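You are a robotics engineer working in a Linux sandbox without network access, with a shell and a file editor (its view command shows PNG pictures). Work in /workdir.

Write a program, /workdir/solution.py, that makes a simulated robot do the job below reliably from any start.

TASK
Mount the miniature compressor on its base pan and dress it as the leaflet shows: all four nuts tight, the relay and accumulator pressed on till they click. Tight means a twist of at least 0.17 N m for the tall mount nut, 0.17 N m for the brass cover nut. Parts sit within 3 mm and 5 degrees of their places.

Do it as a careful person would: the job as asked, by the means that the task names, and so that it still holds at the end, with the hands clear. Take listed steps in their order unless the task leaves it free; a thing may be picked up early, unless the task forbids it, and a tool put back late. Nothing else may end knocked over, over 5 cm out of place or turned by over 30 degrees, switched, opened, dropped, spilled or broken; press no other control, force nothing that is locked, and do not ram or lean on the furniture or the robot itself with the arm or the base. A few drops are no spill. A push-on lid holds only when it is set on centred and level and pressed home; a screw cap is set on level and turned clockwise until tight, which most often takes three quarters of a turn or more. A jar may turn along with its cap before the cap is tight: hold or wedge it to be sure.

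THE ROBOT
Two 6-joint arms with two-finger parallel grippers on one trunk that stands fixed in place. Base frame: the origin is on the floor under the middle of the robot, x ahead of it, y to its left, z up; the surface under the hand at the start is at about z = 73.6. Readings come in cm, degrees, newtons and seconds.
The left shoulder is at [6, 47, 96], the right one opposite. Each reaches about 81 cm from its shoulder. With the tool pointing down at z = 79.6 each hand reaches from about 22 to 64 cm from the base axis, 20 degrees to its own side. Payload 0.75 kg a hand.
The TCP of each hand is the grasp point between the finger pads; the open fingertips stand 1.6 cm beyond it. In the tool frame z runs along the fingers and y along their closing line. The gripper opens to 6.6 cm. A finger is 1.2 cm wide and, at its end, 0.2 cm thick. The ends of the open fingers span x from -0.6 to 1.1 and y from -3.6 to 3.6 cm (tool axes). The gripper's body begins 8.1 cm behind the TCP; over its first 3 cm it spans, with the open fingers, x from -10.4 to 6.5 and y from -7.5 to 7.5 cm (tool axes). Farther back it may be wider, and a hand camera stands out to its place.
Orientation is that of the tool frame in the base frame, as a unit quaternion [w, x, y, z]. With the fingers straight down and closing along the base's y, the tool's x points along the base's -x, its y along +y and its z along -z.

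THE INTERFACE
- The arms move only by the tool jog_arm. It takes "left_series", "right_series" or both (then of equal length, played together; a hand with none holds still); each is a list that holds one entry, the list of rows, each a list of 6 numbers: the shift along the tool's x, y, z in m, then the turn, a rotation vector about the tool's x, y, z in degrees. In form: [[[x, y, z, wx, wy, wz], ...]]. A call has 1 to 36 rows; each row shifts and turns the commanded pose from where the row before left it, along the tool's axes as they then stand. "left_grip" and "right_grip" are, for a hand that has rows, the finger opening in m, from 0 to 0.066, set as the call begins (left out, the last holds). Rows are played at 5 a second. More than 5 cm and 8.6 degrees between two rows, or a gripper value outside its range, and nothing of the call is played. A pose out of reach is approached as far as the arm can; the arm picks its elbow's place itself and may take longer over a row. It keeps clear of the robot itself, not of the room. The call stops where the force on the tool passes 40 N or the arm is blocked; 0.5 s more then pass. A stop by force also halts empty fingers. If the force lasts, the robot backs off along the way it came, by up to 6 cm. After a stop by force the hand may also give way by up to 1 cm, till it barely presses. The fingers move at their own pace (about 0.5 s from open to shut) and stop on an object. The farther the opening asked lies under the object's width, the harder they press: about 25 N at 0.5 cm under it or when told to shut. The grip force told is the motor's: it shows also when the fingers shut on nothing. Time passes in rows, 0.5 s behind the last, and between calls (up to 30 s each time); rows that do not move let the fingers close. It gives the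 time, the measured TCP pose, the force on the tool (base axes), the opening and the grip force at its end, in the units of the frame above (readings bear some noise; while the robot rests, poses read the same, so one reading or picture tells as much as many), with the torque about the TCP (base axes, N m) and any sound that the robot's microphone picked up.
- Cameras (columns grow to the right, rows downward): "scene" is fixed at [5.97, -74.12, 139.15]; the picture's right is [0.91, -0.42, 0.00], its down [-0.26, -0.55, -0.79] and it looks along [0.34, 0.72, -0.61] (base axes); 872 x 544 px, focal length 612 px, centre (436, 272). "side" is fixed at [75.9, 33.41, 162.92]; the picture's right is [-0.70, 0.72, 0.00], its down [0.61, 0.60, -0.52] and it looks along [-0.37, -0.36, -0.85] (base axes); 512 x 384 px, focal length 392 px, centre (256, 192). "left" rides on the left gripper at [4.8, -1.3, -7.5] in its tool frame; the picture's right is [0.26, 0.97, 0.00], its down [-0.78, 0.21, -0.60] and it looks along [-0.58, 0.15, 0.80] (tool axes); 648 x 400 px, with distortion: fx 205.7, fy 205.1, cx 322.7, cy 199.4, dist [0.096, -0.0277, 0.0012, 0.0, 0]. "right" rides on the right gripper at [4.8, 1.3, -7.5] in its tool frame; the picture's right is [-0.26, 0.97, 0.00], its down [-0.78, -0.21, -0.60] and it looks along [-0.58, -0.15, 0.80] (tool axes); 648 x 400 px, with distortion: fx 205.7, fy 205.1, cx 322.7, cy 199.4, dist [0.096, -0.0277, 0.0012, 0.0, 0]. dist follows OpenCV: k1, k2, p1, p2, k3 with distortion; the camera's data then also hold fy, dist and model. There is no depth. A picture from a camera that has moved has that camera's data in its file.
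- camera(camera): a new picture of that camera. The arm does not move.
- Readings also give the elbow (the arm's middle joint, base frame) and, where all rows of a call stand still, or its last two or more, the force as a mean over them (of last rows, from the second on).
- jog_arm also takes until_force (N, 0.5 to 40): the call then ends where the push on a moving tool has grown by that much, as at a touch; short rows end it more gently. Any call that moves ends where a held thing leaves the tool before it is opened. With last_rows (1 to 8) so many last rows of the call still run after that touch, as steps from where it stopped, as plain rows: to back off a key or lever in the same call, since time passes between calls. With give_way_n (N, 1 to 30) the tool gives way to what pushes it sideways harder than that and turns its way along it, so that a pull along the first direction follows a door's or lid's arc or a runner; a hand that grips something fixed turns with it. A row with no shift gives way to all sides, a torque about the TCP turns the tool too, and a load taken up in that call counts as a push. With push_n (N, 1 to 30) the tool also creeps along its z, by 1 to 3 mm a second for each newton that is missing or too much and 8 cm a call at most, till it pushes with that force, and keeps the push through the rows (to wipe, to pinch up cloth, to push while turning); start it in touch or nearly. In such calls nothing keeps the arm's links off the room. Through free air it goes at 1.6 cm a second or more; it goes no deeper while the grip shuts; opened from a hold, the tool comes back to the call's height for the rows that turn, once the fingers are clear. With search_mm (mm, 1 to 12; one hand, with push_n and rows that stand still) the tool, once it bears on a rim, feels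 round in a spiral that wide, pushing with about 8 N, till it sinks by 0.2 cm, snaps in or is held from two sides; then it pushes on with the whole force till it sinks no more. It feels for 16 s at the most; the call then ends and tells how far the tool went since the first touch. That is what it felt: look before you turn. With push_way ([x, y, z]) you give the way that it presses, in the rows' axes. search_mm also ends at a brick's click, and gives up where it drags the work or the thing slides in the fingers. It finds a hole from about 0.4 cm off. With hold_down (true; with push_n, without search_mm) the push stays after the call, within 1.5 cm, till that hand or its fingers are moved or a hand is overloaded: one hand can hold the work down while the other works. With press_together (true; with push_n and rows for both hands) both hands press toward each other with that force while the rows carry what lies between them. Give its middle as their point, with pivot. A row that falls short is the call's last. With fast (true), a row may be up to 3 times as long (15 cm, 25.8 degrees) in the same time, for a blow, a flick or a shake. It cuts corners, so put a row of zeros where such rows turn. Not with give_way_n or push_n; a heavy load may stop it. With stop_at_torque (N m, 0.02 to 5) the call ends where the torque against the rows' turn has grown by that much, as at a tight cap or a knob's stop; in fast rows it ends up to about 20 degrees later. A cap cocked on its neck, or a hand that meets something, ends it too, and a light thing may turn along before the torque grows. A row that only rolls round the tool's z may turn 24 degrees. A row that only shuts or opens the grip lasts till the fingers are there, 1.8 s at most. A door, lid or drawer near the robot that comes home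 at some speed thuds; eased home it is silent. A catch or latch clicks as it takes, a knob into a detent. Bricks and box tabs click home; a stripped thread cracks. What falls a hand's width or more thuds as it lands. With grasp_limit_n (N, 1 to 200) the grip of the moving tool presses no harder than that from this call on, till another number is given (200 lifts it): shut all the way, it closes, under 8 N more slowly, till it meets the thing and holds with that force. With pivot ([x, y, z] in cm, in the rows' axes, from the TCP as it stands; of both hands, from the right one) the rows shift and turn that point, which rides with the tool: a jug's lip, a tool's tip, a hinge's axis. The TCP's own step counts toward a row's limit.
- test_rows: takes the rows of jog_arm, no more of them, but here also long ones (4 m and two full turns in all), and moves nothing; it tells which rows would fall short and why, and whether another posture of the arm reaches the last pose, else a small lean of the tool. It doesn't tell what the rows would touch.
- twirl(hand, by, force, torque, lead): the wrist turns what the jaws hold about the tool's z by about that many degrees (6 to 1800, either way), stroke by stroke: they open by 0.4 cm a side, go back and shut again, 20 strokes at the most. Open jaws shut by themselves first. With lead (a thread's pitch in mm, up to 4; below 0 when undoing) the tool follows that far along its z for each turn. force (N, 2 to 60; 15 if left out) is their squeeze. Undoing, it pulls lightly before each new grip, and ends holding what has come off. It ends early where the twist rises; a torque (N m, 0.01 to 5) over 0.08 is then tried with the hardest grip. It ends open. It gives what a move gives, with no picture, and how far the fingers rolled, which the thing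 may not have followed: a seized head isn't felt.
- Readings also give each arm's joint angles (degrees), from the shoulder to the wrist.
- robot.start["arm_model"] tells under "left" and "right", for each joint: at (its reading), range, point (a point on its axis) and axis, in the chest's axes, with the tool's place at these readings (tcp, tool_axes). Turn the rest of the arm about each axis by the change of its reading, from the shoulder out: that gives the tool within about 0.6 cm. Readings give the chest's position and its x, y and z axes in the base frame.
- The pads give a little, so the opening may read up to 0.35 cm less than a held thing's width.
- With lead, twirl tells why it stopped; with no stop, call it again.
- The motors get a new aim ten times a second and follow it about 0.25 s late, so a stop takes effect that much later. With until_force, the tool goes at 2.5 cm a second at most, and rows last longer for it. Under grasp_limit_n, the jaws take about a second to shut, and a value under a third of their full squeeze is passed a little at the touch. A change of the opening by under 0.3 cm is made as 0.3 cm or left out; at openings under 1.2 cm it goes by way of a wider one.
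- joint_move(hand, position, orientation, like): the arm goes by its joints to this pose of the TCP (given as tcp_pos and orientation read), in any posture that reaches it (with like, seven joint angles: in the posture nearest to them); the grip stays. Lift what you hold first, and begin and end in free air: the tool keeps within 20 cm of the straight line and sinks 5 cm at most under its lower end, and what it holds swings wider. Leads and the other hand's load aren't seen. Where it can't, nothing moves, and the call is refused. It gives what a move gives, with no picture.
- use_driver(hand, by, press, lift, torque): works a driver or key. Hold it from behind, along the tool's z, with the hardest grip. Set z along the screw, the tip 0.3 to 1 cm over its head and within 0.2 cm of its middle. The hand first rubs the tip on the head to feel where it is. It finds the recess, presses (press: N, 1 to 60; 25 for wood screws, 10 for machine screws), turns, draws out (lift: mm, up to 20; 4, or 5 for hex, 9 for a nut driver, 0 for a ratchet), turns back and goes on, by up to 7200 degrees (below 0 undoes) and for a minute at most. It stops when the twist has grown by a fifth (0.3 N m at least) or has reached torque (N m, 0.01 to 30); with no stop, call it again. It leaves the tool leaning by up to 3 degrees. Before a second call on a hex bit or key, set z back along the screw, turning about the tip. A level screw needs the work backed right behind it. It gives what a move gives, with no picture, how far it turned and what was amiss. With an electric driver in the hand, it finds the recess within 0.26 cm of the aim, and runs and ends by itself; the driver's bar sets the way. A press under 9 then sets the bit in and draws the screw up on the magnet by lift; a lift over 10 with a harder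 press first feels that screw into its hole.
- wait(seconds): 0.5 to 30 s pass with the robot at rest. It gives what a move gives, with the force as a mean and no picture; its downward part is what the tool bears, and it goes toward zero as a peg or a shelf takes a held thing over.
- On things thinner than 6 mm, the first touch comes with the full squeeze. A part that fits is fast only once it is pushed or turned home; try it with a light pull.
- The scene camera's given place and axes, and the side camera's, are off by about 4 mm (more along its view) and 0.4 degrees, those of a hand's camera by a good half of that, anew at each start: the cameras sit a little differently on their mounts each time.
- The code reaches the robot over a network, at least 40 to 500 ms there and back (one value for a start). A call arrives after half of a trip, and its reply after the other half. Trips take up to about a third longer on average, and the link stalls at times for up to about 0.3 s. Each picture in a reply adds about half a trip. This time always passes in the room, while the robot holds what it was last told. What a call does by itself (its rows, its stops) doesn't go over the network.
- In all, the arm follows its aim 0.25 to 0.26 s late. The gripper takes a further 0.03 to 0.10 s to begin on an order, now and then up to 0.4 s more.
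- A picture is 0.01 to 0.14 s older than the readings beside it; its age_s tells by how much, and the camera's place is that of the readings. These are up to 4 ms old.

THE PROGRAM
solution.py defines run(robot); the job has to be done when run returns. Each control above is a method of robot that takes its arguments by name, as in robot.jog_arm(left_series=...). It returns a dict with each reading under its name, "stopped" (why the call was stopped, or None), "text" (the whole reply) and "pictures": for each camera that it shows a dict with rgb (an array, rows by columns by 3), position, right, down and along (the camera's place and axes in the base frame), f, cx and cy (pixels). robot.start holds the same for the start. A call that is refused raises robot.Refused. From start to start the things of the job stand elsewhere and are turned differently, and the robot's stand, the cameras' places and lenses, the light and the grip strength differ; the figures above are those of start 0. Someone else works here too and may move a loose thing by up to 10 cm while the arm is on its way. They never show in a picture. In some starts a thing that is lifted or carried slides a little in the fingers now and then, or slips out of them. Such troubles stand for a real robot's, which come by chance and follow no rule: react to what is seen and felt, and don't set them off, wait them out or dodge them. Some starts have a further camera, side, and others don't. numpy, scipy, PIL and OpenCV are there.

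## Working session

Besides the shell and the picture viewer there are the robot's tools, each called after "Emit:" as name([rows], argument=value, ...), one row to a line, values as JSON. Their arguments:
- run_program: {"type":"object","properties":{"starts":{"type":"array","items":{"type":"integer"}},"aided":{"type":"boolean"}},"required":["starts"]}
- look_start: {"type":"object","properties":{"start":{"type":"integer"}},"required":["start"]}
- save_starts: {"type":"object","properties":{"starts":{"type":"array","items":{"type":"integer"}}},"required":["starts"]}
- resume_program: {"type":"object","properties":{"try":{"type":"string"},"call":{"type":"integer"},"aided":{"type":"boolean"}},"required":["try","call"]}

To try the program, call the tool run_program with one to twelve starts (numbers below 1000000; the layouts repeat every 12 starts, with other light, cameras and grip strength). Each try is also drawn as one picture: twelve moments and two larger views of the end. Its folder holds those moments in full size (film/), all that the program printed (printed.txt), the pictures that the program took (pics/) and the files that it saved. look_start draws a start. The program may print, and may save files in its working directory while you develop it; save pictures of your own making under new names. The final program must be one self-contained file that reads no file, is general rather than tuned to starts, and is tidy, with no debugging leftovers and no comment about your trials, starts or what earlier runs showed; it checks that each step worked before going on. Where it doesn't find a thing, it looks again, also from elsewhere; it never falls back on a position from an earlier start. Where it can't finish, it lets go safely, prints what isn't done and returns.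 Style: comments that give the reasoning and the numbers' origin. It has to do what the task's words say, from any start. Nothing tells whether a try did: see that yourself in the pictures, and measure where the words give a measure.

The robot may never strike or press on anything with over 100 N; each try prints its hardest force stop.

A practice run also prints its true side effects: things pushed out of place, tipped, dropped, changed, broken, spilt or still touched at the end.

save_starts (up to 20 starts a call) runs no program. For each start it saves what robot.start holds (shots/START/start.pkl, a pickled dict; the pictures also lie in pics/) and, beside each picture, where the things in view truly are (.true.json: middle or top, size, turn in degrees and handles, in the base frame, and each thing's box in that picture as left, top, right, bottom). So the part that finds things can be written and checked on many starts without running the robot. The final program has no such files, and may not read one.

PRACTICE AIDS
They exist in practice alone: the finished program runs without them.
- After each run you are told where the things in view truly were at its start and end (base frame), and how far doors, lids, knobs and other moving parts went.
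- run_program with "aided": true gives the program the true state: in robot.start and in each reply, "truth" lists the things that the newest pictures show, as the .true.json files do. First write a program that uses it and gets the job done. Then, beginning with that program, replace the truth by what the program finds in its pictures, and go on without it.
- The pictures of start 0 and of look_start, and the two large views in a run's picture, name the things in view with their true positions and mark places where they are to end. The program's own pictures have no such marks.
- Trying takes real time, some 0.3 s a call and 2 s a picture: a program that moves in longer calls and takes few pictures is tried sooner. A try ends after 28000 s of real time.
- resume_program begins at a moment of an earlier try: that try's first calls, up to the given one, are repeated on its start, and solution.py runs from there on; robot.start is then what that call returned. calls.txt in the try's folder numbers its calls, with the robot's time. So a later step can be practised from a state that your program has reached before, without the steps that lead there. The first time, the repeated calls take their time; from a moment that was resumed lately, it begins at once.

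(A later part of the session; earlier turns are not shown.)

```bash
cd /workdir && cat src/80_assembly*
```

```text
# ---------------------------------------------------------------------------------------------
# The leaflet's steps.
# ---------------------------------------------------------------------------------------------

class Step:
    """One part's way into its seat, which is given in the frame of the pan or of the compressor.
    entry is the height above the seat at which part and seat first meet, catch that at which the
    part waits to be screwed or pressed home. From drop cm above that it gets there by itself. aside
    keeps it off the centre stud on its way down."""

    def __init__(self, kind, on_pan, seat, entry, catch=0.0, drop=0.35, most_lean=35, aside=(0, 0, 0)):
        self.kind, self.on_pan, self.seat = kind, on_pan, pose(None, seat)
        self.entry, self.catch, self.drop, self.most_lean, self.aside = entry, catch, drop, most_lean, np.array(aside)


STUDS = STUD_CIRCLE + FEET
STEPS = [*[Step(MOUNT, True, stud + 2.1 * UP, 4.5, drop=2.3) for stud in STUDS],
         Step(COMPRESSOR, True, STUD_CIRCLE + 3.1 * UP, 2.6, most_lean=56),
         *[Step(BUSH, True, stud + 4.1 * UP, 2.4, drop=1.0) for stud in STUDS],
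         *[Step(TALL_NUT, True, stud + 6.2 * UP, 0.8, 0.55, most_lean=2) for stud in STUDS],
         Step(ACCUMULATOR, False, (*SOCKET, 6.4), 1.05, 0.15, most_lean=56),
         Step(PROTECTOR, False, (*POCKET, 8.7), 0.75, 0.1, most_lean=25, aside=(0, -0.6, 0)),
         Step(RELAY, False, (*POST, 8.85), 0.7, 0.46, most_lean=25, aside=(0, 0.6, 0)),
         Step(COVER, False, (0, 0, 9.3), 2.1, drop=0.7),
         Step(BRASS_NUT, False, (0, 0, 11.6), 0.8, 0.5, most_lean=2)]
# Where the pan can be gripped (along its front rim and by its studs), and the middle of its weight.
PAN_HANDLES = np.vstack([slab([0.15 - PAN_HALF[0]], range(-9, 6, 2), [PAN_RIM + 0.25]), STUDS + 4.5 * UP])
PAN_MIDDLE = np.array([0, 2.2, 0])
# Points of the pan that have to be over the board, or it tips on its skids when the accumulator is pressed.
PAN_BEARING = np.array([[-2, -10.5, 0], [-2, 10.5, 0], [-5.5, 0, 0]])
LIFTING_REACH = 56   # how far from its shoulder a leaning hand can lift the compressor
HOVER = 2.2          # the height above the entry from which a seat is last looked at
ROLL_END = 160.0     # the wrist's roll is used this far either way
TIGHT = 0.245        # N m: the task's 0.17, and four times the scatter of a mean of three readings
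# Where the fingertips press on a part that clicks home: their height on it, and their opening.
PRESS_POINTS = {RELAY: (1.05, 0.8), ACCUMULATOR: (2.9, 1.2)}
NUTS = (TALL_NUT, BRASS_NUT)
TRIES = 6            # how often a step is begun before the job is given up


class Job(Hands):
    def __init__(self, robot):
        super().__init__(robot)
        self.sighted = None    # the arm that has last seen a seat from near, and the seat's owner
        self.unmoved = []      # parts that could not be got out of the pan's way
        self.placed = {}       # for each step, the part that is in its seat and the arm that put it there

    # The pan's place. A nut can be turned only with the tool upright, which an arm manages to
    # about 59 cm from its shoulder, and so the pan has to be drawn nearer.

    def reach_for_nuts(self, T):
        """For the pan at T, how much farther the better placed arm could reach over its studs."""
        nuts = apply(T, [*(STUDS + 6.2 * UP), STUD_CIRCLE + 14.7 * UP])
        wrists = nuts + (WRIST_TO_TCP + 2 + HOVER + 1) * UP
        return max(60.0 - np.linalg.norm(wrists - arm.chain.shoulder, axis=1).max() for arm in self.arms)

    def wishes(self):
        """What may be asked of the pan's pose, the most first; each gives the cm to spare. Where no
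        one place suits the nuts and the arm next to the compressor, the compressor goes in first, as
        near to that arm as may be."""
        for compressor in self.room.loose(COMPRESSOR):
            def within(reach, T):
                return reach - norm((apply(T, STUD_CIRCLE) - self.nearer_arm(compressor.at).chain.shoulder)[:2])

            return [lambda T: min(within(LIFTING_REACH + 2, T), self.reach_for_nuts(T)),
                    *(functools.partial(within, LIFTING_REACH + more) for more in (3, 7, 10))]
        return [self.reach_for_nuts]

    def from_edge(self, T):
        """How much nearer to the board's front edge the pan could stand."""
        return apply(inverse(self.room.board.T) @ T, PAN_BEARING)[:, 0].min() + BOARD_HALF[0]

    def in_the_way(self, workplace):
        return [part for part in self.room.loose() if part not in self.unmoved and self.room.obstructs(part.kind, part.T, workplace)]

    def drawn(self, handle, way):
        """The pan's pose once a handle is drawn along a way. Its middle swings in behind the handle
        like a trailer; 8 cm is the radius at which a plate of its size rubs."""
        T = self.room.pan.T
        lever = T[:3, :3] @ ((handle - PAN_MIDDLE) * [1, 1, 0])
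        before = math.radians(wrap(heading(way) - heading(lever)))
        after = 2 * math.atan(math.tan(before / 2) * math.exp(-norm(way) * norm(lever) / (8 ** 2 + norm(lever) ** 2)))
        return shifted(T, way) @ pose(rot_z(math.degrees(before - after)), handle) @ pose(None, -handle)

    def pan_grip(self, arm, handle, way, cleared=()):
        """(cost, tool pose) of the best grip by which to draw a handle along a way."""
        pan = self.room.pan

        def extra_cost(arm, tool):
            if handle[2] < 3.0 and abs(tool[:3, 1] @ pan.T[:3, 0]) < 0.99:
                return math.inf
            # Across the fingers' closing line only friction holds.
            return 3 * (1 - (tool[:3, 1] @ unit(way)) ** 2) + strain(arm, shifted(tool, way))

        stance = Stance(HANDLE, pan.T @ pose(None, handle), Space(self.room, cleared), [arm], extra_cost=extra_cost)
        return stance.best_tool(arm, HANDLE.holds[stance.costs.argmin()])

    def plan_draw(self, wish):
        """(workplace, arm, handle, way) that meets a wish with the least drawing, turning and clearing, or None."""
        room, plans = self.room, []
        for place in apply(room.board.T, slab(np.arange(-8, 4.1), np.arange(-6, 26.1), [0])):
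            way = place - room.pan.at
            if wish(shifted(room.pan.T, way)) < -2:
                continue
            for handle, arm in itertools.product(PAN_HANDLES, self.arms):
                # The waist is too soft to shove the pan sideways, so an arm moves it in line with its shoulder.
                aslant = 90 - abs(90 - angle(way[:2], (arm.chain.shoulder - apply(room.pan.T, handle) - way / 2)[:2]))
                T = self.drawn(handle, way)
                if aslant < 30 and self.from_edge(T) > 0 and wish(T) > 1:
                    plans.append((0.6 * norm(way) + 0.3 * abs(rotvec(inverse(room.board.T) @ T)[2]) + (aslant / 15) ** 2,
                                  T, arm, handle, way))
        fixed = np.vstack([room.holder] + [apply(part.T, part.shape.skin) for part in self.unmoved])
        best = math.inf, None
        for cost, T, *draw in sorted(plans, key=lambda plan: plan[0]):
            if cost < best[0] and room.leeway(fixed, T, 1.5).min() > -0.7:
                cleared = self.in_the_way(T)
                cost += 2 * sum(part.kind.span for part in cleared)
                if cost < best[0] - 1:
                    best = min(best, (cost + self.pan_grip(*draw, cleared)[0], (T, *draw)), key=lambda plan: plan[0])
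        return best[1]

    def to_clear(self):
        """The loose parts in the pan's way, and those in the compressor's: once the pan is near, there
        may be no room left to pass them to the other hand."""
        parts = self.in_the_way(self.room.workplace)
        for compressor in self.room.loose(COMPRESSOR):
            arm = self.nearer_arm(compressor.at)
            beyond = norm((compressor.at - arm.chain.shoulder)[:2]) - LIFTING_REACH
            parts += self.plan_slide(arm, compressor, (beyond + 1.5) * (beyond > 0))[1]
        return [part for part in parts if part not in self.unmoved]

    def clear_way(self):
        """Move those parts, the big ones first. Returns whether that could be done."""
        for _ in range(20):
            parts = self.to_clear()
            if not parts:
                return True
            movable = next((part for part in sorted(parts, key=lambda part: -part.kind.span) if self.next_leg(part)), None)
            part = movable or parts[0]
            part = self.locate(part.kind, part)
            if part in self.to_clear():
                if not self.next_leg(part):
                    if movable:
                        continue
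                    self.unmoved.append(part)
                    return False
                self.put_aside(part)
        raise Trouble("the pan's way could not be cleared")

    def draw_pan(self, arm, handle, way):
        pan = self.room.pan
        self.sight(arm, pan)
        tool = self.pan_grip(arm, handle, way)[1]
        if tool is None:
            raise Trouble("there is no room to grip the pan")
        # As deep as may be; the corner of a leaning fingertip is lower than its middle.
        tool = shifted(tool, (0.9 * abs(tool[2, 0]) - 0.25) * UP)
        arm.set_opening(2.4)
        self.travel(arm, backed_off(tool, 5))
        self.close_in(arm, tool, 5)
        arm.squeeze()
        # It slides at about 17 N, for which the soft joints need some 4 cm of lead. The lead is
        # kept in the joints' own terms, from how far they still trail. The aim's height gives way
        # to the vertical force, from before the start: pressed down, the pan would not slide.
        lead, rise, count = np.zeros(6), 0.0, math.ceil(norm(way) / 1.5)
        for number in range(-2, count + 5):
            goal = arm.joints_for(shifted(tool, np.clip(number / count, 0, 1) * way + rise * UP))
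            start, end = arm.command, arm.holding(goal) + lead
            arm.play([start + share * (end - start) for share in np.linspace(0.2, 1, 5)])
            log("   drawn", arm.miss(tool), arm.force, arm.opening)
            if arm.stopped or arm.opening < 0.1 or arm.miss(tool) @ unit(way) > norm(way) - 0.3:
                break
            lead += 0.6 * (goal - arm.q) * (number > 0)
            rise += 0.04 * (arm.force[2] + 2)
        if arm.stopped:
            self.room.barred.append(tool)
        self.room.move(pan, self.drawn(handle, arm.miss(tool) * [1, 1, 0]))
        arm.rest()
        arm.regain_command()
        arm.set_opening(2.4)
        arm.glide(backed_off(arm.tool, 6), 0.6)
        self.sighted = None

    def bring_pan_near(self):
        room = self.room
        for _ in range(6):
            room.workplace = room.pan.T
            for wish in self.wishes():
                # Once work has begun, the reserve in the reach takes up the pan's small shifts.
                if wish(room.pan.T) > (-0.3 if self.placed else 0.3):
                    return
                plan = self.plan_draw(wish)
                if plan:
                    break
            else:
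                # From the board's front it cannot be drawn sideways, so it is first pushed back.
                plan = self.plan_draw(lambda T: self.from_edge(T) - min(11.5, self.from_edge(room.pan.T) + 8))
                if not plan:
                    break
            room.workplace, *draw = plan
            log("DRAW", draw[0].hand, *draw[1:], apply(inverse(self.room.board.T), self.room.workplace[:3, 3]), rotvec(inverse(self.room.board.T) @ self.room.workplace)[2], [part.kind.name for part in self.in_the_way(self.room.workplace)])
            if self.clear_way():
                self.draw_pan(*draw)
                self.unmoved = []
                self.take_stock()
            log("PAN", apply(inverse(self.room.board.T), self.room.pan.at), rotvec(inverse(self.room.board.T) @ self.room.pan.T), wish(self.room.pan.T))
        raise Trouble("the pan could not be drawn into reach")

    # Seating a part

    def sight(self, arm, parent):
        """Look at the pan or the compressor with the arm that is to work on it: what is left of that
        arm's errors is then the same in the looking and in the doing."""
        if self.sighted != (arm, parent):
            on_pan = parent is self.room.pan
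            views = self.look_round(apply(parent.T, STUD_CIRCLE + 5 * UP if on_pan else 7 * UP), None, 4, 18, arm)
            fit = self.refit(parent, views, [0.5, 0.5, 0.2, 0.3, 0.3, 3], 1.0)
            if fit.support < BELIEVED:
                self.take_stock()
                raise Trouble("the pan is not where it was")
            self.room.move(parent, fit.T)
            self.sighted = arm, parent

    def goal(self, step, part, parent):
        def roll_used(arm, tool):
            return abs(MIRROR[arm.hand] * arm.joints_for(tool)[5] + ROLL_END) / 20 if step.most_lean < 5 else 0

        return Stance(part.kind, parent.T @ step.seat, Space(self.room, [part]), self.arms, step.entry + HOVER,
                      step.most_lean, 0.9, roll_used)

    def fetch(self, step, parent):
        """Get a part for this step into a hand that can seat it, by way of the board if it has to
        change hands or be turned over. Returns that arm."""
        part = None
        for _ in range(8):
            part = self.locate(step.kind, part)
            goal = self.goal(step, part, parent)
            leg = self.open_leg(part, [goal])
            if not leg:
                continue
            start, arm, hold, end = leg
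            if end is goal:
                self.sight(arm, parent)
            self.take(arm, part, start, hold)
            if end is goal:
                return arm
            self.set_down(arm, end)
        raise Trouble("the %s does not get nearer to its place" % step.kind.name)

    def insert(self, arm, step, parent):
        """Lower the held part as far as it goes without force. Returns the tool's pose with the part
        right home, and the part's foot in the tool frame."""
        part, kind = arm.held, step.kind

        def planned_tool():
            tool = self.goal(step, part, parent).best_tool(arm, arm.hold, 4 if kind in NUTS else 12)[1]
            if tool is None or (kind in NUTS and abs(arm.hold[0, 3]) > 0.27):
                raise Trouble("the %s has slid in the fingers" % kind.name)
            return tool

        self.travel(arm, shifted(planned_tool(), parent.T[:3, :3] @ step.aside + (step.entry + HOVER) * UP))
        for _ in range(3):
            fit = self.refit(parent, [self.check_hold(arm)], [0.06, 0.06, 0.02, 0.05, 0.05, 0.3])
            planned_tool()
            seen = fit.count > 45 and kind is not BRASS_NUT    # by then the cover hides the compressor
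            if seen and fit.support < BELIEVED:
                raise Trouble("the seat of the %s is not where it was" % kind.name)
            seat = (fit if seen else parent).T @ step.seat
            if kind is not COMPRESSOR:
                seat[:3, :3] = swing(part.axis, seat[:3, 2] * np.sign(part.axis[2])) @ part.T[:3, :3]
            tool = seat @ inverse(arm.hold)
            foot = apply(inverse(tool), seat[:3, 3] + kind.foot)
            arm.glide(shifted(tool, (step.entry + 0.55) * UP), 0.5)
            if not arm.settle(shifted(tool, (step.entry + 0.45) * UP), foot, 0.09 if kind.rubber else 0.06, 0.25):
                arm.lift(HOVER)
                break
            log("  above", arm.miss(tool, foot), truth(self, part.kind, part.at))
            if kind.rubber:
                # Rubber is held so lightly that it would slide in the fingers unfelt, so this is looked for.
                hold = arm.hold
                arm.lower(tool, foot, step.entry - 0.5)
                self.check_hold(arm)
                if norm(arm.hold[:3, 3] - hold[:3, 3]) < 0.3 and angle(arm.hold[:3, 2], hold[:3, 2]) < 10:
                    arm.lower(tool, foot, 0.3)
            elif arm.lower(tool, foot, step.catch - 0.3) > step.catch + 0.2 and kind not in NUTS:
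                log("  stuck", arm.miss(tool, foot), arm.force, truth(self, part.kind, part.at))
                arm.pause(2, push_n=9, search_mm=2.5, push_way=(-arm.tool[2, :3]).tolist())
            miss = arm.miss(tool, foot)
            log("  lowered", miss, arm.force, truth(self, part.kind, part.at))
            self.check_grip(arm)
            if kind is ACCUMULATOR:
                # It is held far from its foot, so a rim may have levered it aside.
                self.check_hold(arm)
            askew = angle((tool @ arm.hold)[:3, 2], seat[:3, 2]) > 7 and not kind.rubber
            if miss[2] < step.catch + step.drop and norm(miss[:2]) < 0.45 and not askew:
                return shifted(tool, miss * [0.5, 0.5, 0]), foot
            arm.rest()
            arm.lift(step.entry + 1.2 - miss[2])
        raise Trouble("the %s does not go into its seat" % kind.name)

    def confirm(self, arm, part, step, parent, proud):
        """See that the part sits where it should, or up to proud cm higher."""
        def sits(fit, within):
            miss = fit.T[:3, 3] - part.at
            miss[2] -= np.clip(miss[2], 0, proud)
            return fit.support > BELIEVED and norm(miss) < within and angle(fit.T[:3, 2], part.axis) < 25 * within

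        if not sits(self.refit(part, [arm.look()], [0.2, 0.2, 0.1, 4, 4, 1]), 0.22):
            views = self.look_round(apply(part.T, part.kind.middle), part, 4, 14, arm)
            self.room.move(parent, self.refit(parent, views, [0.3, 0.3, 0.1, 0.2, 0.2, 2], 0.6).T)
            sights = self.room.sights(views, part, radius=part.kind.height + step.entry)
            fit = max((Fit(part.shape, shifted(part.T, rise * UP), sights).refine(LOOSE)
                       for rise in np.arange(0, step.entry + 0.4, 0.4)), key=lambda fit: fit.gain)
            log("  confirm", fit.T[:3, 3] - part.at, angle(fit.T[:3, 2], part.axis), fit.support, fit.gain, snap(fit))
            if not sits(fit, 0.32):
                part.T, part.parent = fit.T, None
                del self.placed[step]
                raise Trouble("the %s does not sit in its place" % part.kind.name)

    # Pressing home

    @property
    def clicked(self):
        return any(arm.clicked for arm in self.arms)

    def press_till_click(self, arm, tool, point, pushes):
        for push in pushes:
            arm.press(tool, point, push)
            log("   press", push, arm.miss(tool, point), arm.force, arm.clicked)
            if arm.stopped or self.clicked:
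                break
        arm.rest()
        arm.regain_command()

    def press_from_above(self, arm, part):
        """Press on the part's top with the fingertips. They can push harder than a grip, which
        slips at 25 N, and leave the part free to stand straight. Returns the arm that has done it:
        the given one, if that reaches."""
        height, opening = PRESS_POINTS[part.kind]
        tip = np.array([PAD[0], 0, FINGERTIP])

        def best_tool():
            stance = Stance(part.kind, part.T, Space(self.room, [part]), [arm], slack=opening - 2 * part.kind.radius)
            return stance.best_tool(arm, pose(rot_y(180), tip) @ pose(None, -height * UP))[1]

        if best_tool() is None:
            arm = self.other(arm)
            self.sight(arm, part.parent)
        tool = best_tool()
        if tool is None:
            raise Trouble("the %s cannot be pressed from above" % part.kind.name)
        self.travel(arm, shifted(tool, 3 * UP))
        arm.set_opening(opening)
        arm.glide(shifted(tool, (part.kind.height / 2 - height + 0.5) * UP), 0.5)
        arm.settle(shifted(tool, (part.kind.height / 2 - height + 0.4) * UP), tip)
        arm.lower(tool, tip, -0.5)
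        self.press_till_click(arm, tool, tip, (15, 20, 24, 28, 31, 34))
        arm.glide(shifted(tool, 3.5 * UP), 0.5)
        arm.set_opening(3.5)
        return arm

    # Screwing on

    def roll_to(self, arm, roll, **options):
        arm.roll(roll - MIRROR[arm.hand] * arm.command[5], **options)

    def start_thread(self, arm, step, parent):
        """Turn the nut under a light push, then draw the barely closed fingers off it. A nut that
        has taken the thread stays behind; a firm pull would shift the pan."""
        nut = arm.held
        tool, foot = self.insert(arm, step, parent)
        arm.press(tool, foot, 4)
        self.roll_to(arm, ROLL_END, pace=12, grasp_limit_n=15)
        arm.rest()
        log("  turned", arm.miss(tool, foot), arm.force, arm.moment, truth(self, nut.kind, nut.at))
        arm.pause(grasp_limit_n=3)
        arm.lift(2.0)
        arm.pause(2)
        log("  pulled", arm.miss(tool), arm.force, arm.opening, truth(self, nut.kind, nut.at))
        if arm.opening > 2 * nut.kind.radius - 0.4:
            arm.pause(grasp_limit_n=7)
            raise Trouble("the %s does not take the thread" % nut.kind.name)
        arm.held = None

    def centre_on(self, arm, nut, step):
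        """Find the nut between the open fingers. The two pictures are half a turn of the wrist apart,
        which cancels the errors in the camera's place."""
        views = []
        for roll in (ROLL_END - 70, -90):
            self.roll_to(arm, roll)
            views.append(arm.look())
        seat = nut.T = nut.parent.T @ step.seat
        nut.T = shifted(seat, step.catch / 2 * UP)
        fit = self.refit(nut, views, [0.3, 0.3, 0.3, 0.5, 0.5, 1], 0.6)
        shift = (fit.T[:3, 3] - seat[:3, 3]) if fit.support > BELIEVED else None
        nut.T = seat
        log("  centre", shift, truth(self, nut.kind, nut.at))
        if shift is not None:
            self.room.move(self.room.pan, shifted(self.room.pan.T, shift * [1, 1, 0]))
        return shift is not None

    def pull_tight(self, arm, grips):
        """Turn in small steps with the full grip, as long as that holds. Once the nut bears, the twist
        grows by about 0.01 N m a degree. Returns whether the nut is tight."""
        twists, best = [0.0, 0.0], 0.0
        while grips() and len(twists) < (37 if max(twists) > 0.1 else 10):
            arm.roll(2.0, still=3)
            twists.append(-arm.moment @ arm.chain.forward(arm.q)[:3, 2])
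            best = max(best, np.mean(twists[-3:]))
            log("   twist", truth(self, TALL_NUT if arm.tool[2, 3] < self.room.board.at[2] + 11 else BRASS_NUT, arm.tool[:3, 3]), arm.q[5], arm.opening, arm.moment, twists[-1])
            # A strong grip is used for some more margin; a weak one slips before that.
            if best > TIGHT + 0.04 or (best > TIGHT and twists[-1] < 0.7 * best):
                break
        return best > TIGHT

    def tighten(self, arm, nut, step):
        """Run the nut down with a light grip, which slips at about 0.1 N m, and pull it tight. That
        takes six turns of 1 mm. Returns whether it is tight."""
        wide, origin = 2 * nut.kind.radius + 0.8, np.zeros(3)

        def aim(rise=0.0):
            R = arm.tool[:3, :3]
            return pose(swing(R[:, 2], -nut.axis) @ R, nut.at + (nut.kind.height / 2 + 0.6 + rise) * UP)

        def grips():
            return abs(arm.opening + 0.1 - 2 * nut.kind.radius) < 0.3 and norm(arm.miss(aim(), origin)[:2]) < 0.4

        if norm(arm.miss(aim(), origin)) > 3:
            self.travel(arm, pose(rot_z(heading(nut.at - arm.chain.shoulder)) @ rot_y(180), aim(2.5)[:3, 3]))
        snug = False
        for stroke in range(14):
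            arm.set_opening(wide)
            if (stroke == 0 or snug) and not (arm.settle(aim(0.6), origin, 0.2, 0.5) and self.centre_on(arm, nut, step)):
                return False
            self.roll_to(arm, -ROLL_END)
            if not arm.settle(aim(), origin, 0.12, 0.25):
                return False
            arm.rest(aim())
            log("  stroke", stroke, arm.miss(aim(), origin), arm.force, truth(self, nut.kind, nut.at))
            arm.squeeze(FULL_GRIP if snug else 11)
            if snug and self.pull_tight(arm, grips):
                return True
            if grips():
                self.roll_to(arm, ROLL_END, pace=ROW_ROLL if stroke < 4 else 12, grasp_limit_n=11, stop_at_torque=0.07)
            snug = arm.stopped or stroke > 5 or not grips()
            log("   ran", arm.q[5], arm.moment, arm.opening, arm.stopped, arm.miss(aim(), origin))
        return False

    # The steps

    def place(self, step, parent):
        """Bring the step's part into its seat and leave it there."""
        self.bring_pan_near()
        if step.kind is COMPRESSOR:
            for part in self.room.loose():
                if part.kind is not COMPRESSOR and self.room.over_pan(part.at):
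                    self.put_aside(self.locate(part.kind, part))
        arm = self.fetch(step, parent)
        part = arm.held
        arm.clicked = self.other(arm).clicked = False
        try:
            if part.kind in NUTS:
                self.start_thread(arm, step, parent)
            else:
                tool, foot = self.insert(arm, step, parent)
                if step.catch:
                    self.press_till_click(arm, tool, foot, (10, 14, 18))
                self.let_go(arm, 0.9)
        except Trouble as trouble:
            log("  trouble over the seat", trouble)
            # What leaves the fingers over its seat may have stayed there, which is looked at next.
            if norm(((arm.tool @ arm.hold) - parent.T @ step.seat)[:2, 3]) > 1 or not self.has_lost(arm):
                raise
            self.let_go(arm, 2 * part.kind.radius)
        part.T, part.parent = parent.T @ step.seat, parent
        self.placed[step] = arm, part

    def mount(self, step):
        parent = self.room.pan if step.on_pan else next(part for part in self.room.parts if part.kind is COMPRESSOR)
        if step in self.placed:
            self.sight(self.placed[step][0], parent)
        else:
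            self.place(step, parent)
        (arm, part), fast = self.placed[step], True
        if part.kind in NUTS:
            fast = self.tighten(arm, part, step)
            arm.rest()
            arm.set_opening(2 * part.kind.radius + 0.8)
            arm.glide(backed_off(arm.tool, 3.5), 0.6)
        elif part.kind in PRESS_POINTS:
            if not self.clicked:
                self.confirm(arm, part, step, parent, step.catch)
                arm = self.press_from_above(arm, part)
            fast = self.clicked
        self.confirm(arm, part, step, parent, 0.0 if fast else step.catch)
        if not fast:
            raise Trouble("the %s does not get %s" % (part.kind.name, "tight" if part.kind in NUTS else "to click"))
        if step.catch or part.kind is COMPRESSOR:
            self.sighted = None    # these may have shifted the pan
        log("MOUNTED", part.kind.name, part.at, truth(self, part.kind, part.at))

    def attempt(self, action, *arguments):
        """Do something; after trouble, empty the hands and begin it again from a fresh look. Pictures
        that show too little to compute with (ValueError) count as trouble too."""
        for tries_left in range(TRIES - 1, -1, -1):
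            try:
                for arm in self.arms:
                    self.empty_hand(arm)
                if self.room.pan and not self.stock_taken:
                    self.take_stock()
                return action(*arguments)
            except (Trouble, self.robot.Refused, ValueError) as trouble:
                log("TROUBLE", trouble, "" if isinstance(trouble, Trouble) else traceback.format_exc())
                self.sighted = None
                if not tries_left:
                    raise Trouble(trouble) from trouble

    def withdraw(self):
        """Take the hands clear. What cannot be carried to a free spot is lowered where it is."""
        try:
            for arm in self.arms:
                if self.room.pan:
                    self.attempt(self.park, arm)
        except Trouble:
            for arm in self.arms:
                if arm.held:
                    arm.lower(arm.tool, PAD, -30)
                    self.let_go(arm)


def run(robot):
    job, done = Job(robot), 0
    try:
        job.attempt(job.explore)
        job.attempt(job.bring_pan_near)
        for step in STEPS:
            job.attempt(job.mount, step)
            done += 1
        print("The compressor is mounted and dressed.")
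    except Trouble as trouble:
        print("Stopped, as %s. Not mounted: %s." % (trouble, ", ".join(step.kind.name for step in STEPS[done:])))
    job.withdraw()
```

```bash
cd /workdir && cat src/70_hands*
```

```text
# ---------------------------------------------------------------------------------------------
# Going about the room, looking at things, taking them and setting them down.
# ---------------------------------------------------------------------------------------------

# Joint angles that hold a hand high and to its own side, out of the other's way.
PARK = np.array([-10.0, -15.0, 100.0, 0.0, 95.0, 0.0])
# Joint angles from which a hand's camera overlooks the table from 20 cm or more above it. Every
# joint varies among them, so that the calibration can tell the joints' errors apart.
OUTLOOKS = np.array([[-6, -8, 108, 10, 62, -25], [4, 14, 80, -8, 78, 5], [25, -10, 105, 0, 80, 20],
                     [15, -5, 115, 22, 48, 65], [45, 19, 71, -15, 100, 124], [45, 16, 88, 20, 52, 75],
                     [55, 28, 52, -8, 108, 45], [58, 27, 74, -32, 88, 15], [26, 18, 79, 18, 95, -55],
                     [52, 14, 80, -15, 62, -75], [55, 10, 104, -45, 66, -105], [35, -15, 122, 5, 40, -145]], float)


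def joint_line(a, b):
    """Rows from one posture to another, at about 15 cm a second."""
    count = math.ceil(np.abs((b - a) / [3.0, 3.0, 4.0, 5.0, 5.0, 7.0]).max())
    return [a + share * (b - a) for share in eased(count)]


class Hands:
    def __init__(self, robot):
        self.robot, self.room = robot, Room()
        self.arms = [Arm(robot, hand) for hand in HANDS]
        self.stock_taken = True    # false once something has fallen or may have been pushed

    def other(self, arm):
        return self.arms[arm is self.arms[0]]

    def nearer_arm(self, place):
        return min(self.arms, key=lambda arm: norm(place - arm.chain.shoulder))

    # Going about

    def way_to(self, arm, goal):
        """Joint readings along the lowest arch to the goal that keeps clear of everything. Low,
        because a part may slip from the fingers. Its ends may be close to things; the clearance
        has to grow with the distance from them."""
        space = Space(self.room, [arm.held])
        load = [solid.at(arm.hold) for solid in arm.held.shape.solids] if arm.held else []
        ends = [arm.tool, arm.tool_at(goal)]
        gaps = [space.clearance(end, arm.opening, load) for end in ends]

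        def lack(q):
            T = arm.tool_at(q)
            needs = [0.7 * gap - 0.1 + 0.2 * norm((T - end)[:2, 3]) + 0.01 * norm(rotvec(inverse(end) @ T))
                     for end, gap in zip(ends, gaps)]
            gap = space.clearance(T, arm.opening, load)
            return min(1.5 + arm.weight / 10, *needs) - gap if gap > min(0.3, *gaps) - 0.2 else math.inf

        def line(a, b):
            return joint_line(a, b) if np.abs(b - a).max() > 0.3 else []

        def raised(end, height, slant):
            way = UP + slant * unit((arm.chain.shoulder - end[:3, 3]) * [1, 1, 0])
            return np.clip(arm.joints_for(shifted(end, way * max(0.0, height - end[2, 3]))), JOINT_LOW - 3, JOINT_HIGH + 3)

        narrow = []
        for slants, lift in itertools.product(((0, 0), (0, 0.6), (0.6, 0), (0.6, 0.6)), (0, 2, 4, 7, 10, 14, 19, 25)):
            up, down = (raised(end, lift + min(ends[0][2, 3], ends[1][2, 3]), slant) for end, slant in zip(ends, slants))
            rising, way = line(arm.q, up), line(up, down) + line(down, goal)
            narrow.append((max(map(lack, rising * bool(slants[0]) + way), default=0), rising + way or [goal]))
            if narrow[-1][0] <= 0:
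                break
        lacking, way = min(narrow, key=lambda option: option[0])
        if lacking == math.inf:
            self.room.barred.append(ends[1])
            raise Trouble("there is no free way for the %s hand" % arm.hand)
        return way

    def go(self, arm, way, **options):
        arm.follow(way, **options)
        if arm.stopped:
            arm.lift(4)
            self.stock_taken = False
            raise Trouble("the %s hand was stopped on its way" % arm.hand)

    def park(self, arm):
        if np.abs(arm.q - PARK).max() > 5:
            self.go(arm, self.way_to(arm, PARK))

    def travel(self, arm, T):
        self.park(self.other(arm))
        self.go(arm, self.way_to(arm, np.clip(arm.joints_for(T), JOINT_LOW - 4, JOINT_HIGH + 3)))

    # Looking

    def survey(self):
        """Pictures of the whole table, from one hand after the other. Both begin and end parked."""
        views = []
        for arm in self.arms:
            for outlook in OUTLOOKS:
                self.go(arm, joint_line(arm.q, outlook) + [outlook] * 2, opening=FULLY_OPEN)
                views.append(arm.look())
            self.go(arm, joint_line(arm.q, PARK))
        return views

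    def explore(self):
        """Calibrate the arms and find everything."""
        for arm in self.arms:
            arm.restate(PARK)
        room, views = Room(), self.survey()
        features = [Features(view) for view in views]
        for gate in (8, 1, 0.4):
            spots = calibrate(self.arms, features, gate)
        room.board = find_board(views, spots)
        room.pan = find_pan(room, views)
        room.clutter = find_clutter(room, spots)
        find_parts(room, views)
        self.room = room

    def take_stock(self):
        """Look over the table again, and find anew whatever is no longer in its place. Returns the views."""
        room = self.room
        for arm in self.arms:
            self.park(arm)
        views = self.survey()
        fit = self.refit(room.pan, views, [1, 1, 0.05, 0.1, 0.1, 3], 1.5)
        room.move(room.pan, (fit if fit.support > BELIEVED else find_pan(room, views)).T)
        doubted = [part for part in room.loose() if Fit(part.shape, part.T, nearest_sights(room, part.kind, part.at, views, part))
                   .refine(LOOSE).support < BELIEVED]
        room.parts = [part for part in room.parts if part not in doubted]
        find_parts(room, views, doubted=doubted)
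        self.stock_taken = True
        return views

    def viewpoints(self, arm, centre, distance, subject):
        """(strain, tool pose, line of sight) for poses from which this hand's camera sees centre."""
        space, options = Space(self.room), []
        screens = [solid.at(thing.T) for thing in self.room.things([subject]) for solid in thing.shape.solids]
        outward = rot_z(heading(centre - arm.chain.shoulder))
        for lean, roll, off_axis in itertools.product((0, 25, 50), range(-135, 136, 45), (5, 30)):
            R = outward @ rot_y(180 - lean) @ rot_z(roll)
            sight = R @ rot_y(-off_axis)[:, 2]
            eye = centre - distance * sight
            tool = pose(R, eye - R @ arm.mount[:3, 3])
            cost = strain(arm, tool)
            if (cost < math.inf and sight[2] < -0.45 and space.clearance(tool, FULLY_OPEN) > 1.5
                    and not (subject and hidden((centre - subject.kind.radius * sight)[None], eye, screens, 0.0)[0])):
                options.append((cost, tool, sight))
        return options

    def look_round(self, centre, subject=None, count=3, distance=15.0, arm=None):
        """Pictures of a place from sides as different as the hand can reach."""
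        arm = arm or self.nearer_arm(centre)
        options = []
        for farther in (0, 2, 5, 9, 16):
            options += self.viewpoints(arm, centre, distance + farther, subject)
            # Lines of sight that scatter by 0.25 radians give the depth well enough.
            if len(options) >= count + 2 and (farther > 5 or norm(np.std([option[2] for option in options], axis=0)) > 0.25):
                break
        chosen = max(itertools.combinations(options[::1 + len(options) // 22], min(count, len(options))),
                     key=lambda group: min((norm(a[2] - b[2]) for a, b in itertools.combinations(group, 2)), default=0)
                     - 0.05 * sum(option[0] for option in group))
        tools, views = [option[1] for option in chosen], []
        while tools:
            tools.sort(key=lambda tool: -np.abs(arm.joints_for(tool) - arm.q).sum())
            self.travel(arm, tools.pop())
            if arm.opening < FULLY_OPEN - 0.3:
                arm.set_opening(FULLY_OPEN)
            views.append(arm.look())
        return views

    def refit(self, thing, views, spread, reach=0.45, axes=np.eye(3)):
        """A thing's fit near where it is thought to be. Other edges may mimic its own, so a fit
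        farther off has to be clearly the better one."""
        sights = self.room.sights(views, thing)
        fit = Fit(thing.shape, thing.T, sights).refine(spread, 0.15, axes)
        moved = Fit(thing.shape, thing.T, sights).search(np.minimum(reach, 2 * np.array(spread[:3])), 0.15, axes)
        distance = norm(moved.T[:3, 3] - thing.at)
        if distance and moved.refine(spread, max(0.15, reach / 4), axes).support > fit.support + 0.07 * distance / reach:
            fit = moved
        log("  refit", thing.kind.name if thing.kind else "pan", (fit.T[:3, 3] - thing.at) @ axes, rotvec(fit.T[:3, :3] @ thing.T[:3, :3].T) @ axes, fit.support, fit.count, snap(fit))
        return fit

    def inspect(self, part):
        """Look at a loose part from near, to know just how it rests. Returns whether it is there."""
        kind, place = part.kind, apply(part.T, part.kind.middle)
        views = self.look_round(place, part, 4, min(21, 11.5 + 1.5 * kind.span))
        sights = self.room.sights(views, part)
        if kind is COMPRESSOR:
            fit = fit_compressor(Fit(CORE, part.T, sights).search((0.9, 0.9, 0), 0.3).refine(LOOSE))
        else:
            fit = max(fit_part(self.room, kind, place, 0.9, sights), Fit(part.shape, part.T, sights).refine(LOOSE),
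                      key=lambda fit: fit.gain)
        log("INSPECT", kind.name, fit.T[:3, 3], fit.T[:3, 3] - part.at, angle(fit.T[:3, 2], UP), fit.support, fit.gain, snap(fit), keep(self, part, views), truth(self, kind, fit.T[:3, 3]))
        # Chrome mirrors the board and shows few of its edges, so they are counted rather than their share.
        if fit.gain < 11 or (kind in PALE_KINDS and fit.support < 0.5 and any(
                fit_part(self.room, rival, place, 0.9, sights).support > fit.support + 0.1 for rival in PALE_KINDS)):
            return False
        if kind is PROTECTOR:
            tell_ends_apart(fit)
        # What stands nearly flat stands quite flat.
        flat = self.room.board.axis * np.sign(fit.T[2, 2])
        part.T = pose(swing(fit.T[:3, 2], flat) @ fit.T[:3, :3], fit.T[:3, 3]) if angle(fit.T[:3, 2], flat) < 7 else fit.T
        return True

    def locate(self, kind, part=None):
        """A loose part of a kind, seen from near: the given one, unless it is gone."""
        views, refuted = None, []
        for _ in range(8):
            if part not in self.room.parts:
                part = min(self.room.loose(kind), key=lambda part: norm(part.at - self.room.pan.at), default=None)
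            if part and self.inspect(part):
                return part
            if part:
                self.room.parts.remove(part)
            if not views:
                views = self.take_stock()
            elif part:
                refuted.append(part.at)
                find_parts(self.room, views, refuted=refuted)
            else:
                break
        raise Trouble("no loose %s was found" % kind.name)

    def has_lost(self, arm):
        arm.pause(6)
        return arm.opening < 0.5

    def check_grip(self, arm):
        # The pads give by 1 to 2 mm.
        if abs(arm.opening + 0.15 - arm.held.kind.width(arm.hold)) > 0.45:
            raise Trouble("the %s is not in the fingers" % arm.held.kind.name)

    def check_hold(self, arm):
        """See how the part sits in the fingers, since it may slide at any time. Returns the view."""
        self.check_grip(arm)
        part, view = arm.held, arm.look()
        part.T = view.tool @ arm.hold
        fit = self.refit(part, [view], [0.3, 0.05, 0.3, 2, 8, 2], 0.6, view.tool[:3, :3])
        if fit.support < BELIEVED:
            raise Trouble("the %s does not sit in the fingers as it should" % part.kind.name)
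        # One picture misjudges the part's distance by up to 1.5 mm, and its tilt by up to 5 degrees
        # (a long part's by 2). So while nothing has slid, these are kept as the part was taken.
        sight, shift = unit(part.at - view.eye), fit.T[:3, 3] - part.at
        slid = norm(np.cross(shift, sight)) > 0.15 or angle(fit.T[:3, 2], part.axis) > (6 if part.kind.height < 4 else 2.5)
        if not slid:
            arm.depth_error = np.clip(shift @ sight, -0.15, 0.15)
        part.T = pose((fit if slid or part.kind is COMPRESSOR else part).T[:3, :3], fit.T[:3, 3] - arm.depth_error * sight)
        arm.hold = inverse(view.tool) @ part.T
        log("  hold", slid, part.at, angle(part.axis, UP), truth(self, part.kind, part.at))
        return view

    # Taking and setting down

    def close_in(self, arm, tool, standoff):
        """Bring the open fingers round a thing, correcting once half way in."""
        arm.glide(backed_off(tool, 0.55 * standoff), 0.8)
        if arm.settle(backed_off(tool, 0.55 * standoff), within=0.2, within_height=0.4):
            arm.glide(shifted(tool, 0.1 * UP), 0.5)
            if arm.settle(tool, within=0.1, within_height=0.15):
                log("  take miss", arm.miss(tool))
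                return
        arm.glide(backed_off(tool, standoff), 0.8)
        self.room.barred.append(tool)
        raise Trouble("the %s hand does not get to its grip" % arm.hand)

    def plan_slide(self, arm, part, nearer):
        """(way, the loose parts on it) by which to slide the compressor so much nearer to an arm. Its
        lane is then kept free."""
        room, options = self.room, []
        outline = apply(part.T, part.shape.skin)
        inward = nearer * unit((arm.chain.shoulder - part.at) * [1, 1, 0])

        def meets(lane, points):
            before, passing = (spatial.cKDTree(own[:, :2]).query(points[:, :2])[0].min() for own in (outline, lane))
            return passing < min(1.1, before - 0.1)

        for aslant in range(-40, 41, 10):
            way = rot_z(aslant) @ inward / math.cos(math.radians(aslant))
            lane = np.vstack([outline + share * way for share in np.linspace(0, 1, 12)])
            met = [thing for thing in room.things([part, room.board]) if meets(lane, apply(thing.T, thing.shape.skin))]
            on_board = not nearer or (np.abs(apply(inverse(room.board.T), part.at + way)[:2]) < BOARD_HALF - BODY_RADIUS).all()
            if on_board and not meets(lane, room.holder) and all(thing in room.loose() for thing in met):
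                crowding = -min(0, room.leeway(outline + way, room.workplace).min() + 1.5)
                options.append((norm(way) + 10 * len(met) + 20 * crowding, way, met, lane))
        if not options:
            raise Trouble("the compressor stands too far out to be lifted")
        _, way, met, room.lane = min(options, key=lambda option: option[0])
        return way, met

    def take(self, arm, part, stance, hold):
        kind, tool = part.kind, stance.best_tool(arm, hold)[1]
        grip = inverse(part.T) @ tool
        arm.set_opening(opening_for(kind, hold))
        self.travel(arm, backed_off(tool, kind.standoff))
        fit = self.refit(part, [arm.look()], [0.3, 0.3, 0.03, 0.3, 0.3, 2])
        if fit.support < BELIEVED or norm(fit.T[:3, 3] - part.at) > 0.8:
            raise Trouble("the %s is not where it was" % kind.name)
        slide = self.plan_slide(arm, part, arm.overreach(tool))[0] if kind is COMPRESSOR else np.zeros(3)
        part.T = fit.T
        self.close_in(arm, part.T @ grip, kind.standoff)
        arm.hold, arm.depth_error = inverse(arm.tool) @ part.T, 0.0
        arm.hold[1, 3] = 0.0
        arm.squeeze(8 if kind.rubber else FULL_GRIP)
        if norm(slide) > 0.5:
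            arm.glide(shifted(arm.tool, slide + UP), 0.4, shifted(arm.tool, UP), free=False)
            log("  slid", slide, arm.miss(tool), arm.overreach(arm.tool), arm.force)
        arm.held = part
        arm.lift(2.0)
        self.check_hold(arm)

    def let_go(self, arm, slack=1.4):
        """Open the fingers and draw them back."""
        part, tool = arm.held, arm.tool
        part.T, arm.held = tool @ arm.hold, None
        arm.rest()
        arm.set_opening(min(FULLY_OPEN, arm.opening + 0.15 + slack))
        arm.glide(backed_off(tool, part.kind.standoff), 0.6)

    def set_down(self, arm, stance):
        arm.held.stopovers.append(stance.T)
        tool = stance.best_tool(arm, arm.hold, 10)[1]
        if tool is None:
            raise Trouble("the %s has turned in the fingers" % arm.held.kind.name)
        self.travel(arm, shifted(tool, 2.0 * UP))
        arm.glide(shifted(tool, 0.7 * UP), 0.5)
        height = arm.lower(tool, PAD, 0.05 if arm.held.kind.rubber else -0.3)
        log("  set down", height)
        self.let_go(arm)

    def free_spots(self, part, passing):
        """Places with room round them, on the board or on the table by its left end: some that both
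        hands reach, and some near each. A part that is only passing may also stand in the pan, or where
        the pan or the compressor are to go."""
        room, span = self.room, part.kind.span
        own = np.array(slab(np.arange(-12, 12.1, 1.5), np.arange(-33, 48.1, 1.5), [0]))
        on_board = (np.abs(own[:, :2]) < BOARD_HALF - min(span, 4) - 1).all(1)
        spots = apply(room.board.T, own)
        spots[:, 2] = room.ground(spots)
        points = [room.clutter, room.holder] + [apply(thing.T, thing.shape.skin) for thing in room.things([part, room.board])]
        if not passing and room.loose(COMPRESSOR) not in ([], [part]):
            points.append(room.lane)
        free = spatial.cKDTree(np.vstack(points)[:, :2]).query(spots[:, :2])[0] - span
        if not passing:
            free = np.minimum(free, room.leeway(spots, room.workplace) + 1.2 - span)
        usable = (free > 1.5) & (on_board | (own[:, 1] > BOARD_HALF[1] + span + 3))
        reaches = np.array([np.linalg.norm((spots - arm.chain.shoulder)[:, :2], axis=1) for arm in self.arms])
        chosen = []
        for reach in (reaches.max(0), *reaches):
            # The arms are handiest from 40 to 54 cm before their shoulders.
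            worth = np.where(usable, np.minimum(free, 5.0) + 1.5 * on_board - 0.5 * np.maximum(0, np.abs(reach - 47) - 7), -np.inf)
            for _ in range(3):
                for spot in chosen:
                    worth[np.linalg.norm(spots - spot, axis=1) < 4] = -np.inf
                if worth.max() > -np.inf:
                    chosen.append(spots[worth.argmax()])
        return chosen

    def stops(self, part, lying, passing):
        """Stances in which a part can be set down on its way. The accumulator cannot stand."""
        kind, space = part.kind, Space(self.room, [part])
        if lying:
            rests = [pose(rot_z(yaw) @ rot_y(90), kind.radius * UP) for yaw in range(0, 360, 45) if kind.radius < 2]
        elif kind is COMPRESSOR:
            rests = [pose(rot_z(yaw)) for yaw in range(0, 360, 30)]
        else:
            flips = (0, 180) if part.axis[2] < -0.5 and not kind.rubber else (0,)
            rests = [pose(rot_x(flip), -kind.foot) for flip in flips if kind is not ACCUMULATOR]

        def stop(T):
            # A part that has been here before did not get on from here.
            visits = sum(norm((T - U)[:3, 3]) < 2.5 and angle(T[:3, 2], U[:3, 2]) < 20 for U in part.stopovers)
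            # It never lands quite as planned, so more reach is asked than taking it needs.
            return Stance(kind, T, space, self.arms, 3.5, 53, extra_cost=lambda arm, tool: 2 * visits, passing=passing)

        poses = [pose(self.room.board.T[:3, :3], spot) @ rest for spot in self.free_spots(part, passing) for rest in rests]
        return [stop(T) for T in poses if passing or not self.room.obstructs(kind, T, self.room.workplace)]

    def next_leg(self, part, goals=None):
        """(start, arm, hold, end) of the next move toward one of the goals; without goals, toward any
        spot where it can stay. None if there is none. A part is laid on its side, where it may roll,
        only if nothing else will do."""
        start = Stance(part.kind, part.T, Space(self.room, [part]), self.arms)
        stops, lasting = [], []
        for lying, passing in itertools.product((False, True), repeat=2):
            more = self.stops(part, lying, passing)
            stops, lasting = stops + more, lasting + more * (not passing)
            leg = cheapest_route(start, goals or lasting, stops)
            if leg:
                log("LEG", part.kind.name, part.at, leg[0].hand, leg[1][:3, 2], "goal" if leg[2] in (goals or ()) else "stop", leg[2].T[:3, 3], leg[2].T[:3, 2], "cpu", time.process_time())
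                return (start, *leg)
        return None

    def open_leg(self, part, goals=None):
        """The next leg. If another part stands in its way, that is moved instead, and None returned."""
        leg = self.next_leg(part, goals)
        if not leg:
            return self.make_room(part)
        start, arm, hold, _ = leg
        tool = start.best_tool(arm, hold)[1]
        if part.kind is COMPRESSOR:
            for other in self.plan_slide(arm, part, arm.overreach(tool))[1]:
                return self.put_aside(self.locate(other.kind, other))
        return leg

    def put_aside(self, part):
        """Carry a part to where it can stay."""
        for _ in range(5):
            leg = self.open_leg(part)
            if not leg:
                return
            start, arm, hold, stop = leg
            self.take(arm, part, start, hold)
            self.set_down(arm, stop)
            if not stop.passing:
                return
            part = self.locate(part.kind, part)

    def make_room(self, part):
        """Move away the nearest neighbour of a part that the fingers cannot get at."""
        for other in sorted(self.room.loose(), key=lambda other: norm(other.at - part.at) - other.kind.span):
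            if other is not part and norm(other.at - part.at) < other.kind.span + part.kind.span + 5 and self.next_leg(other):
                return self.put_aside(self.locate(other.kind, other))
        raise Trouble("the fingers cannot get at the %s" % part.kind.name)

    def empty_hand(self, arm):
        """After trouble: put down what the hand still holds."""
        part = arm.held
        if part and self.has_lost(arm):
            self.room.parts.remove(part)
            arm.held, self.stock_taken = None, False
            arm.lift(part.kind.standoff)
        elif part:
            def cost(stop):
                own, tool = stop.best_tool(arm, arm.hold, 10)
                return own if tool is None else own + arm.weight * max(0.0, arm.overreach(arm.tool) - arm.overreach(tool))

            for lying, passing in itertools.product((False, True), repeat=2):
                stop = min(self.stops(part, lying, passing), key=cost, default=None)
                if stop and cost(stop) < math.inf:
                    return self.set_down(arm, stop)
            # It cannot rest as it is held, so it is let go just above the board and found again.
            spot = min(self.free_spots(part, False), key=lambda spot: abs(norm(spot - arm.chain.shoulder) - 52))
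            tool = pose(rot_z(heading(spot - arm.chain.shoulder)) @ rot_y(180), spot + 2 * UP)
            self.travel(arm, shifted(tool, (part.kind.span + 3) * UP))
            arm.lower(tool, PAD, -0.4)
            self.let_go(arm)
```

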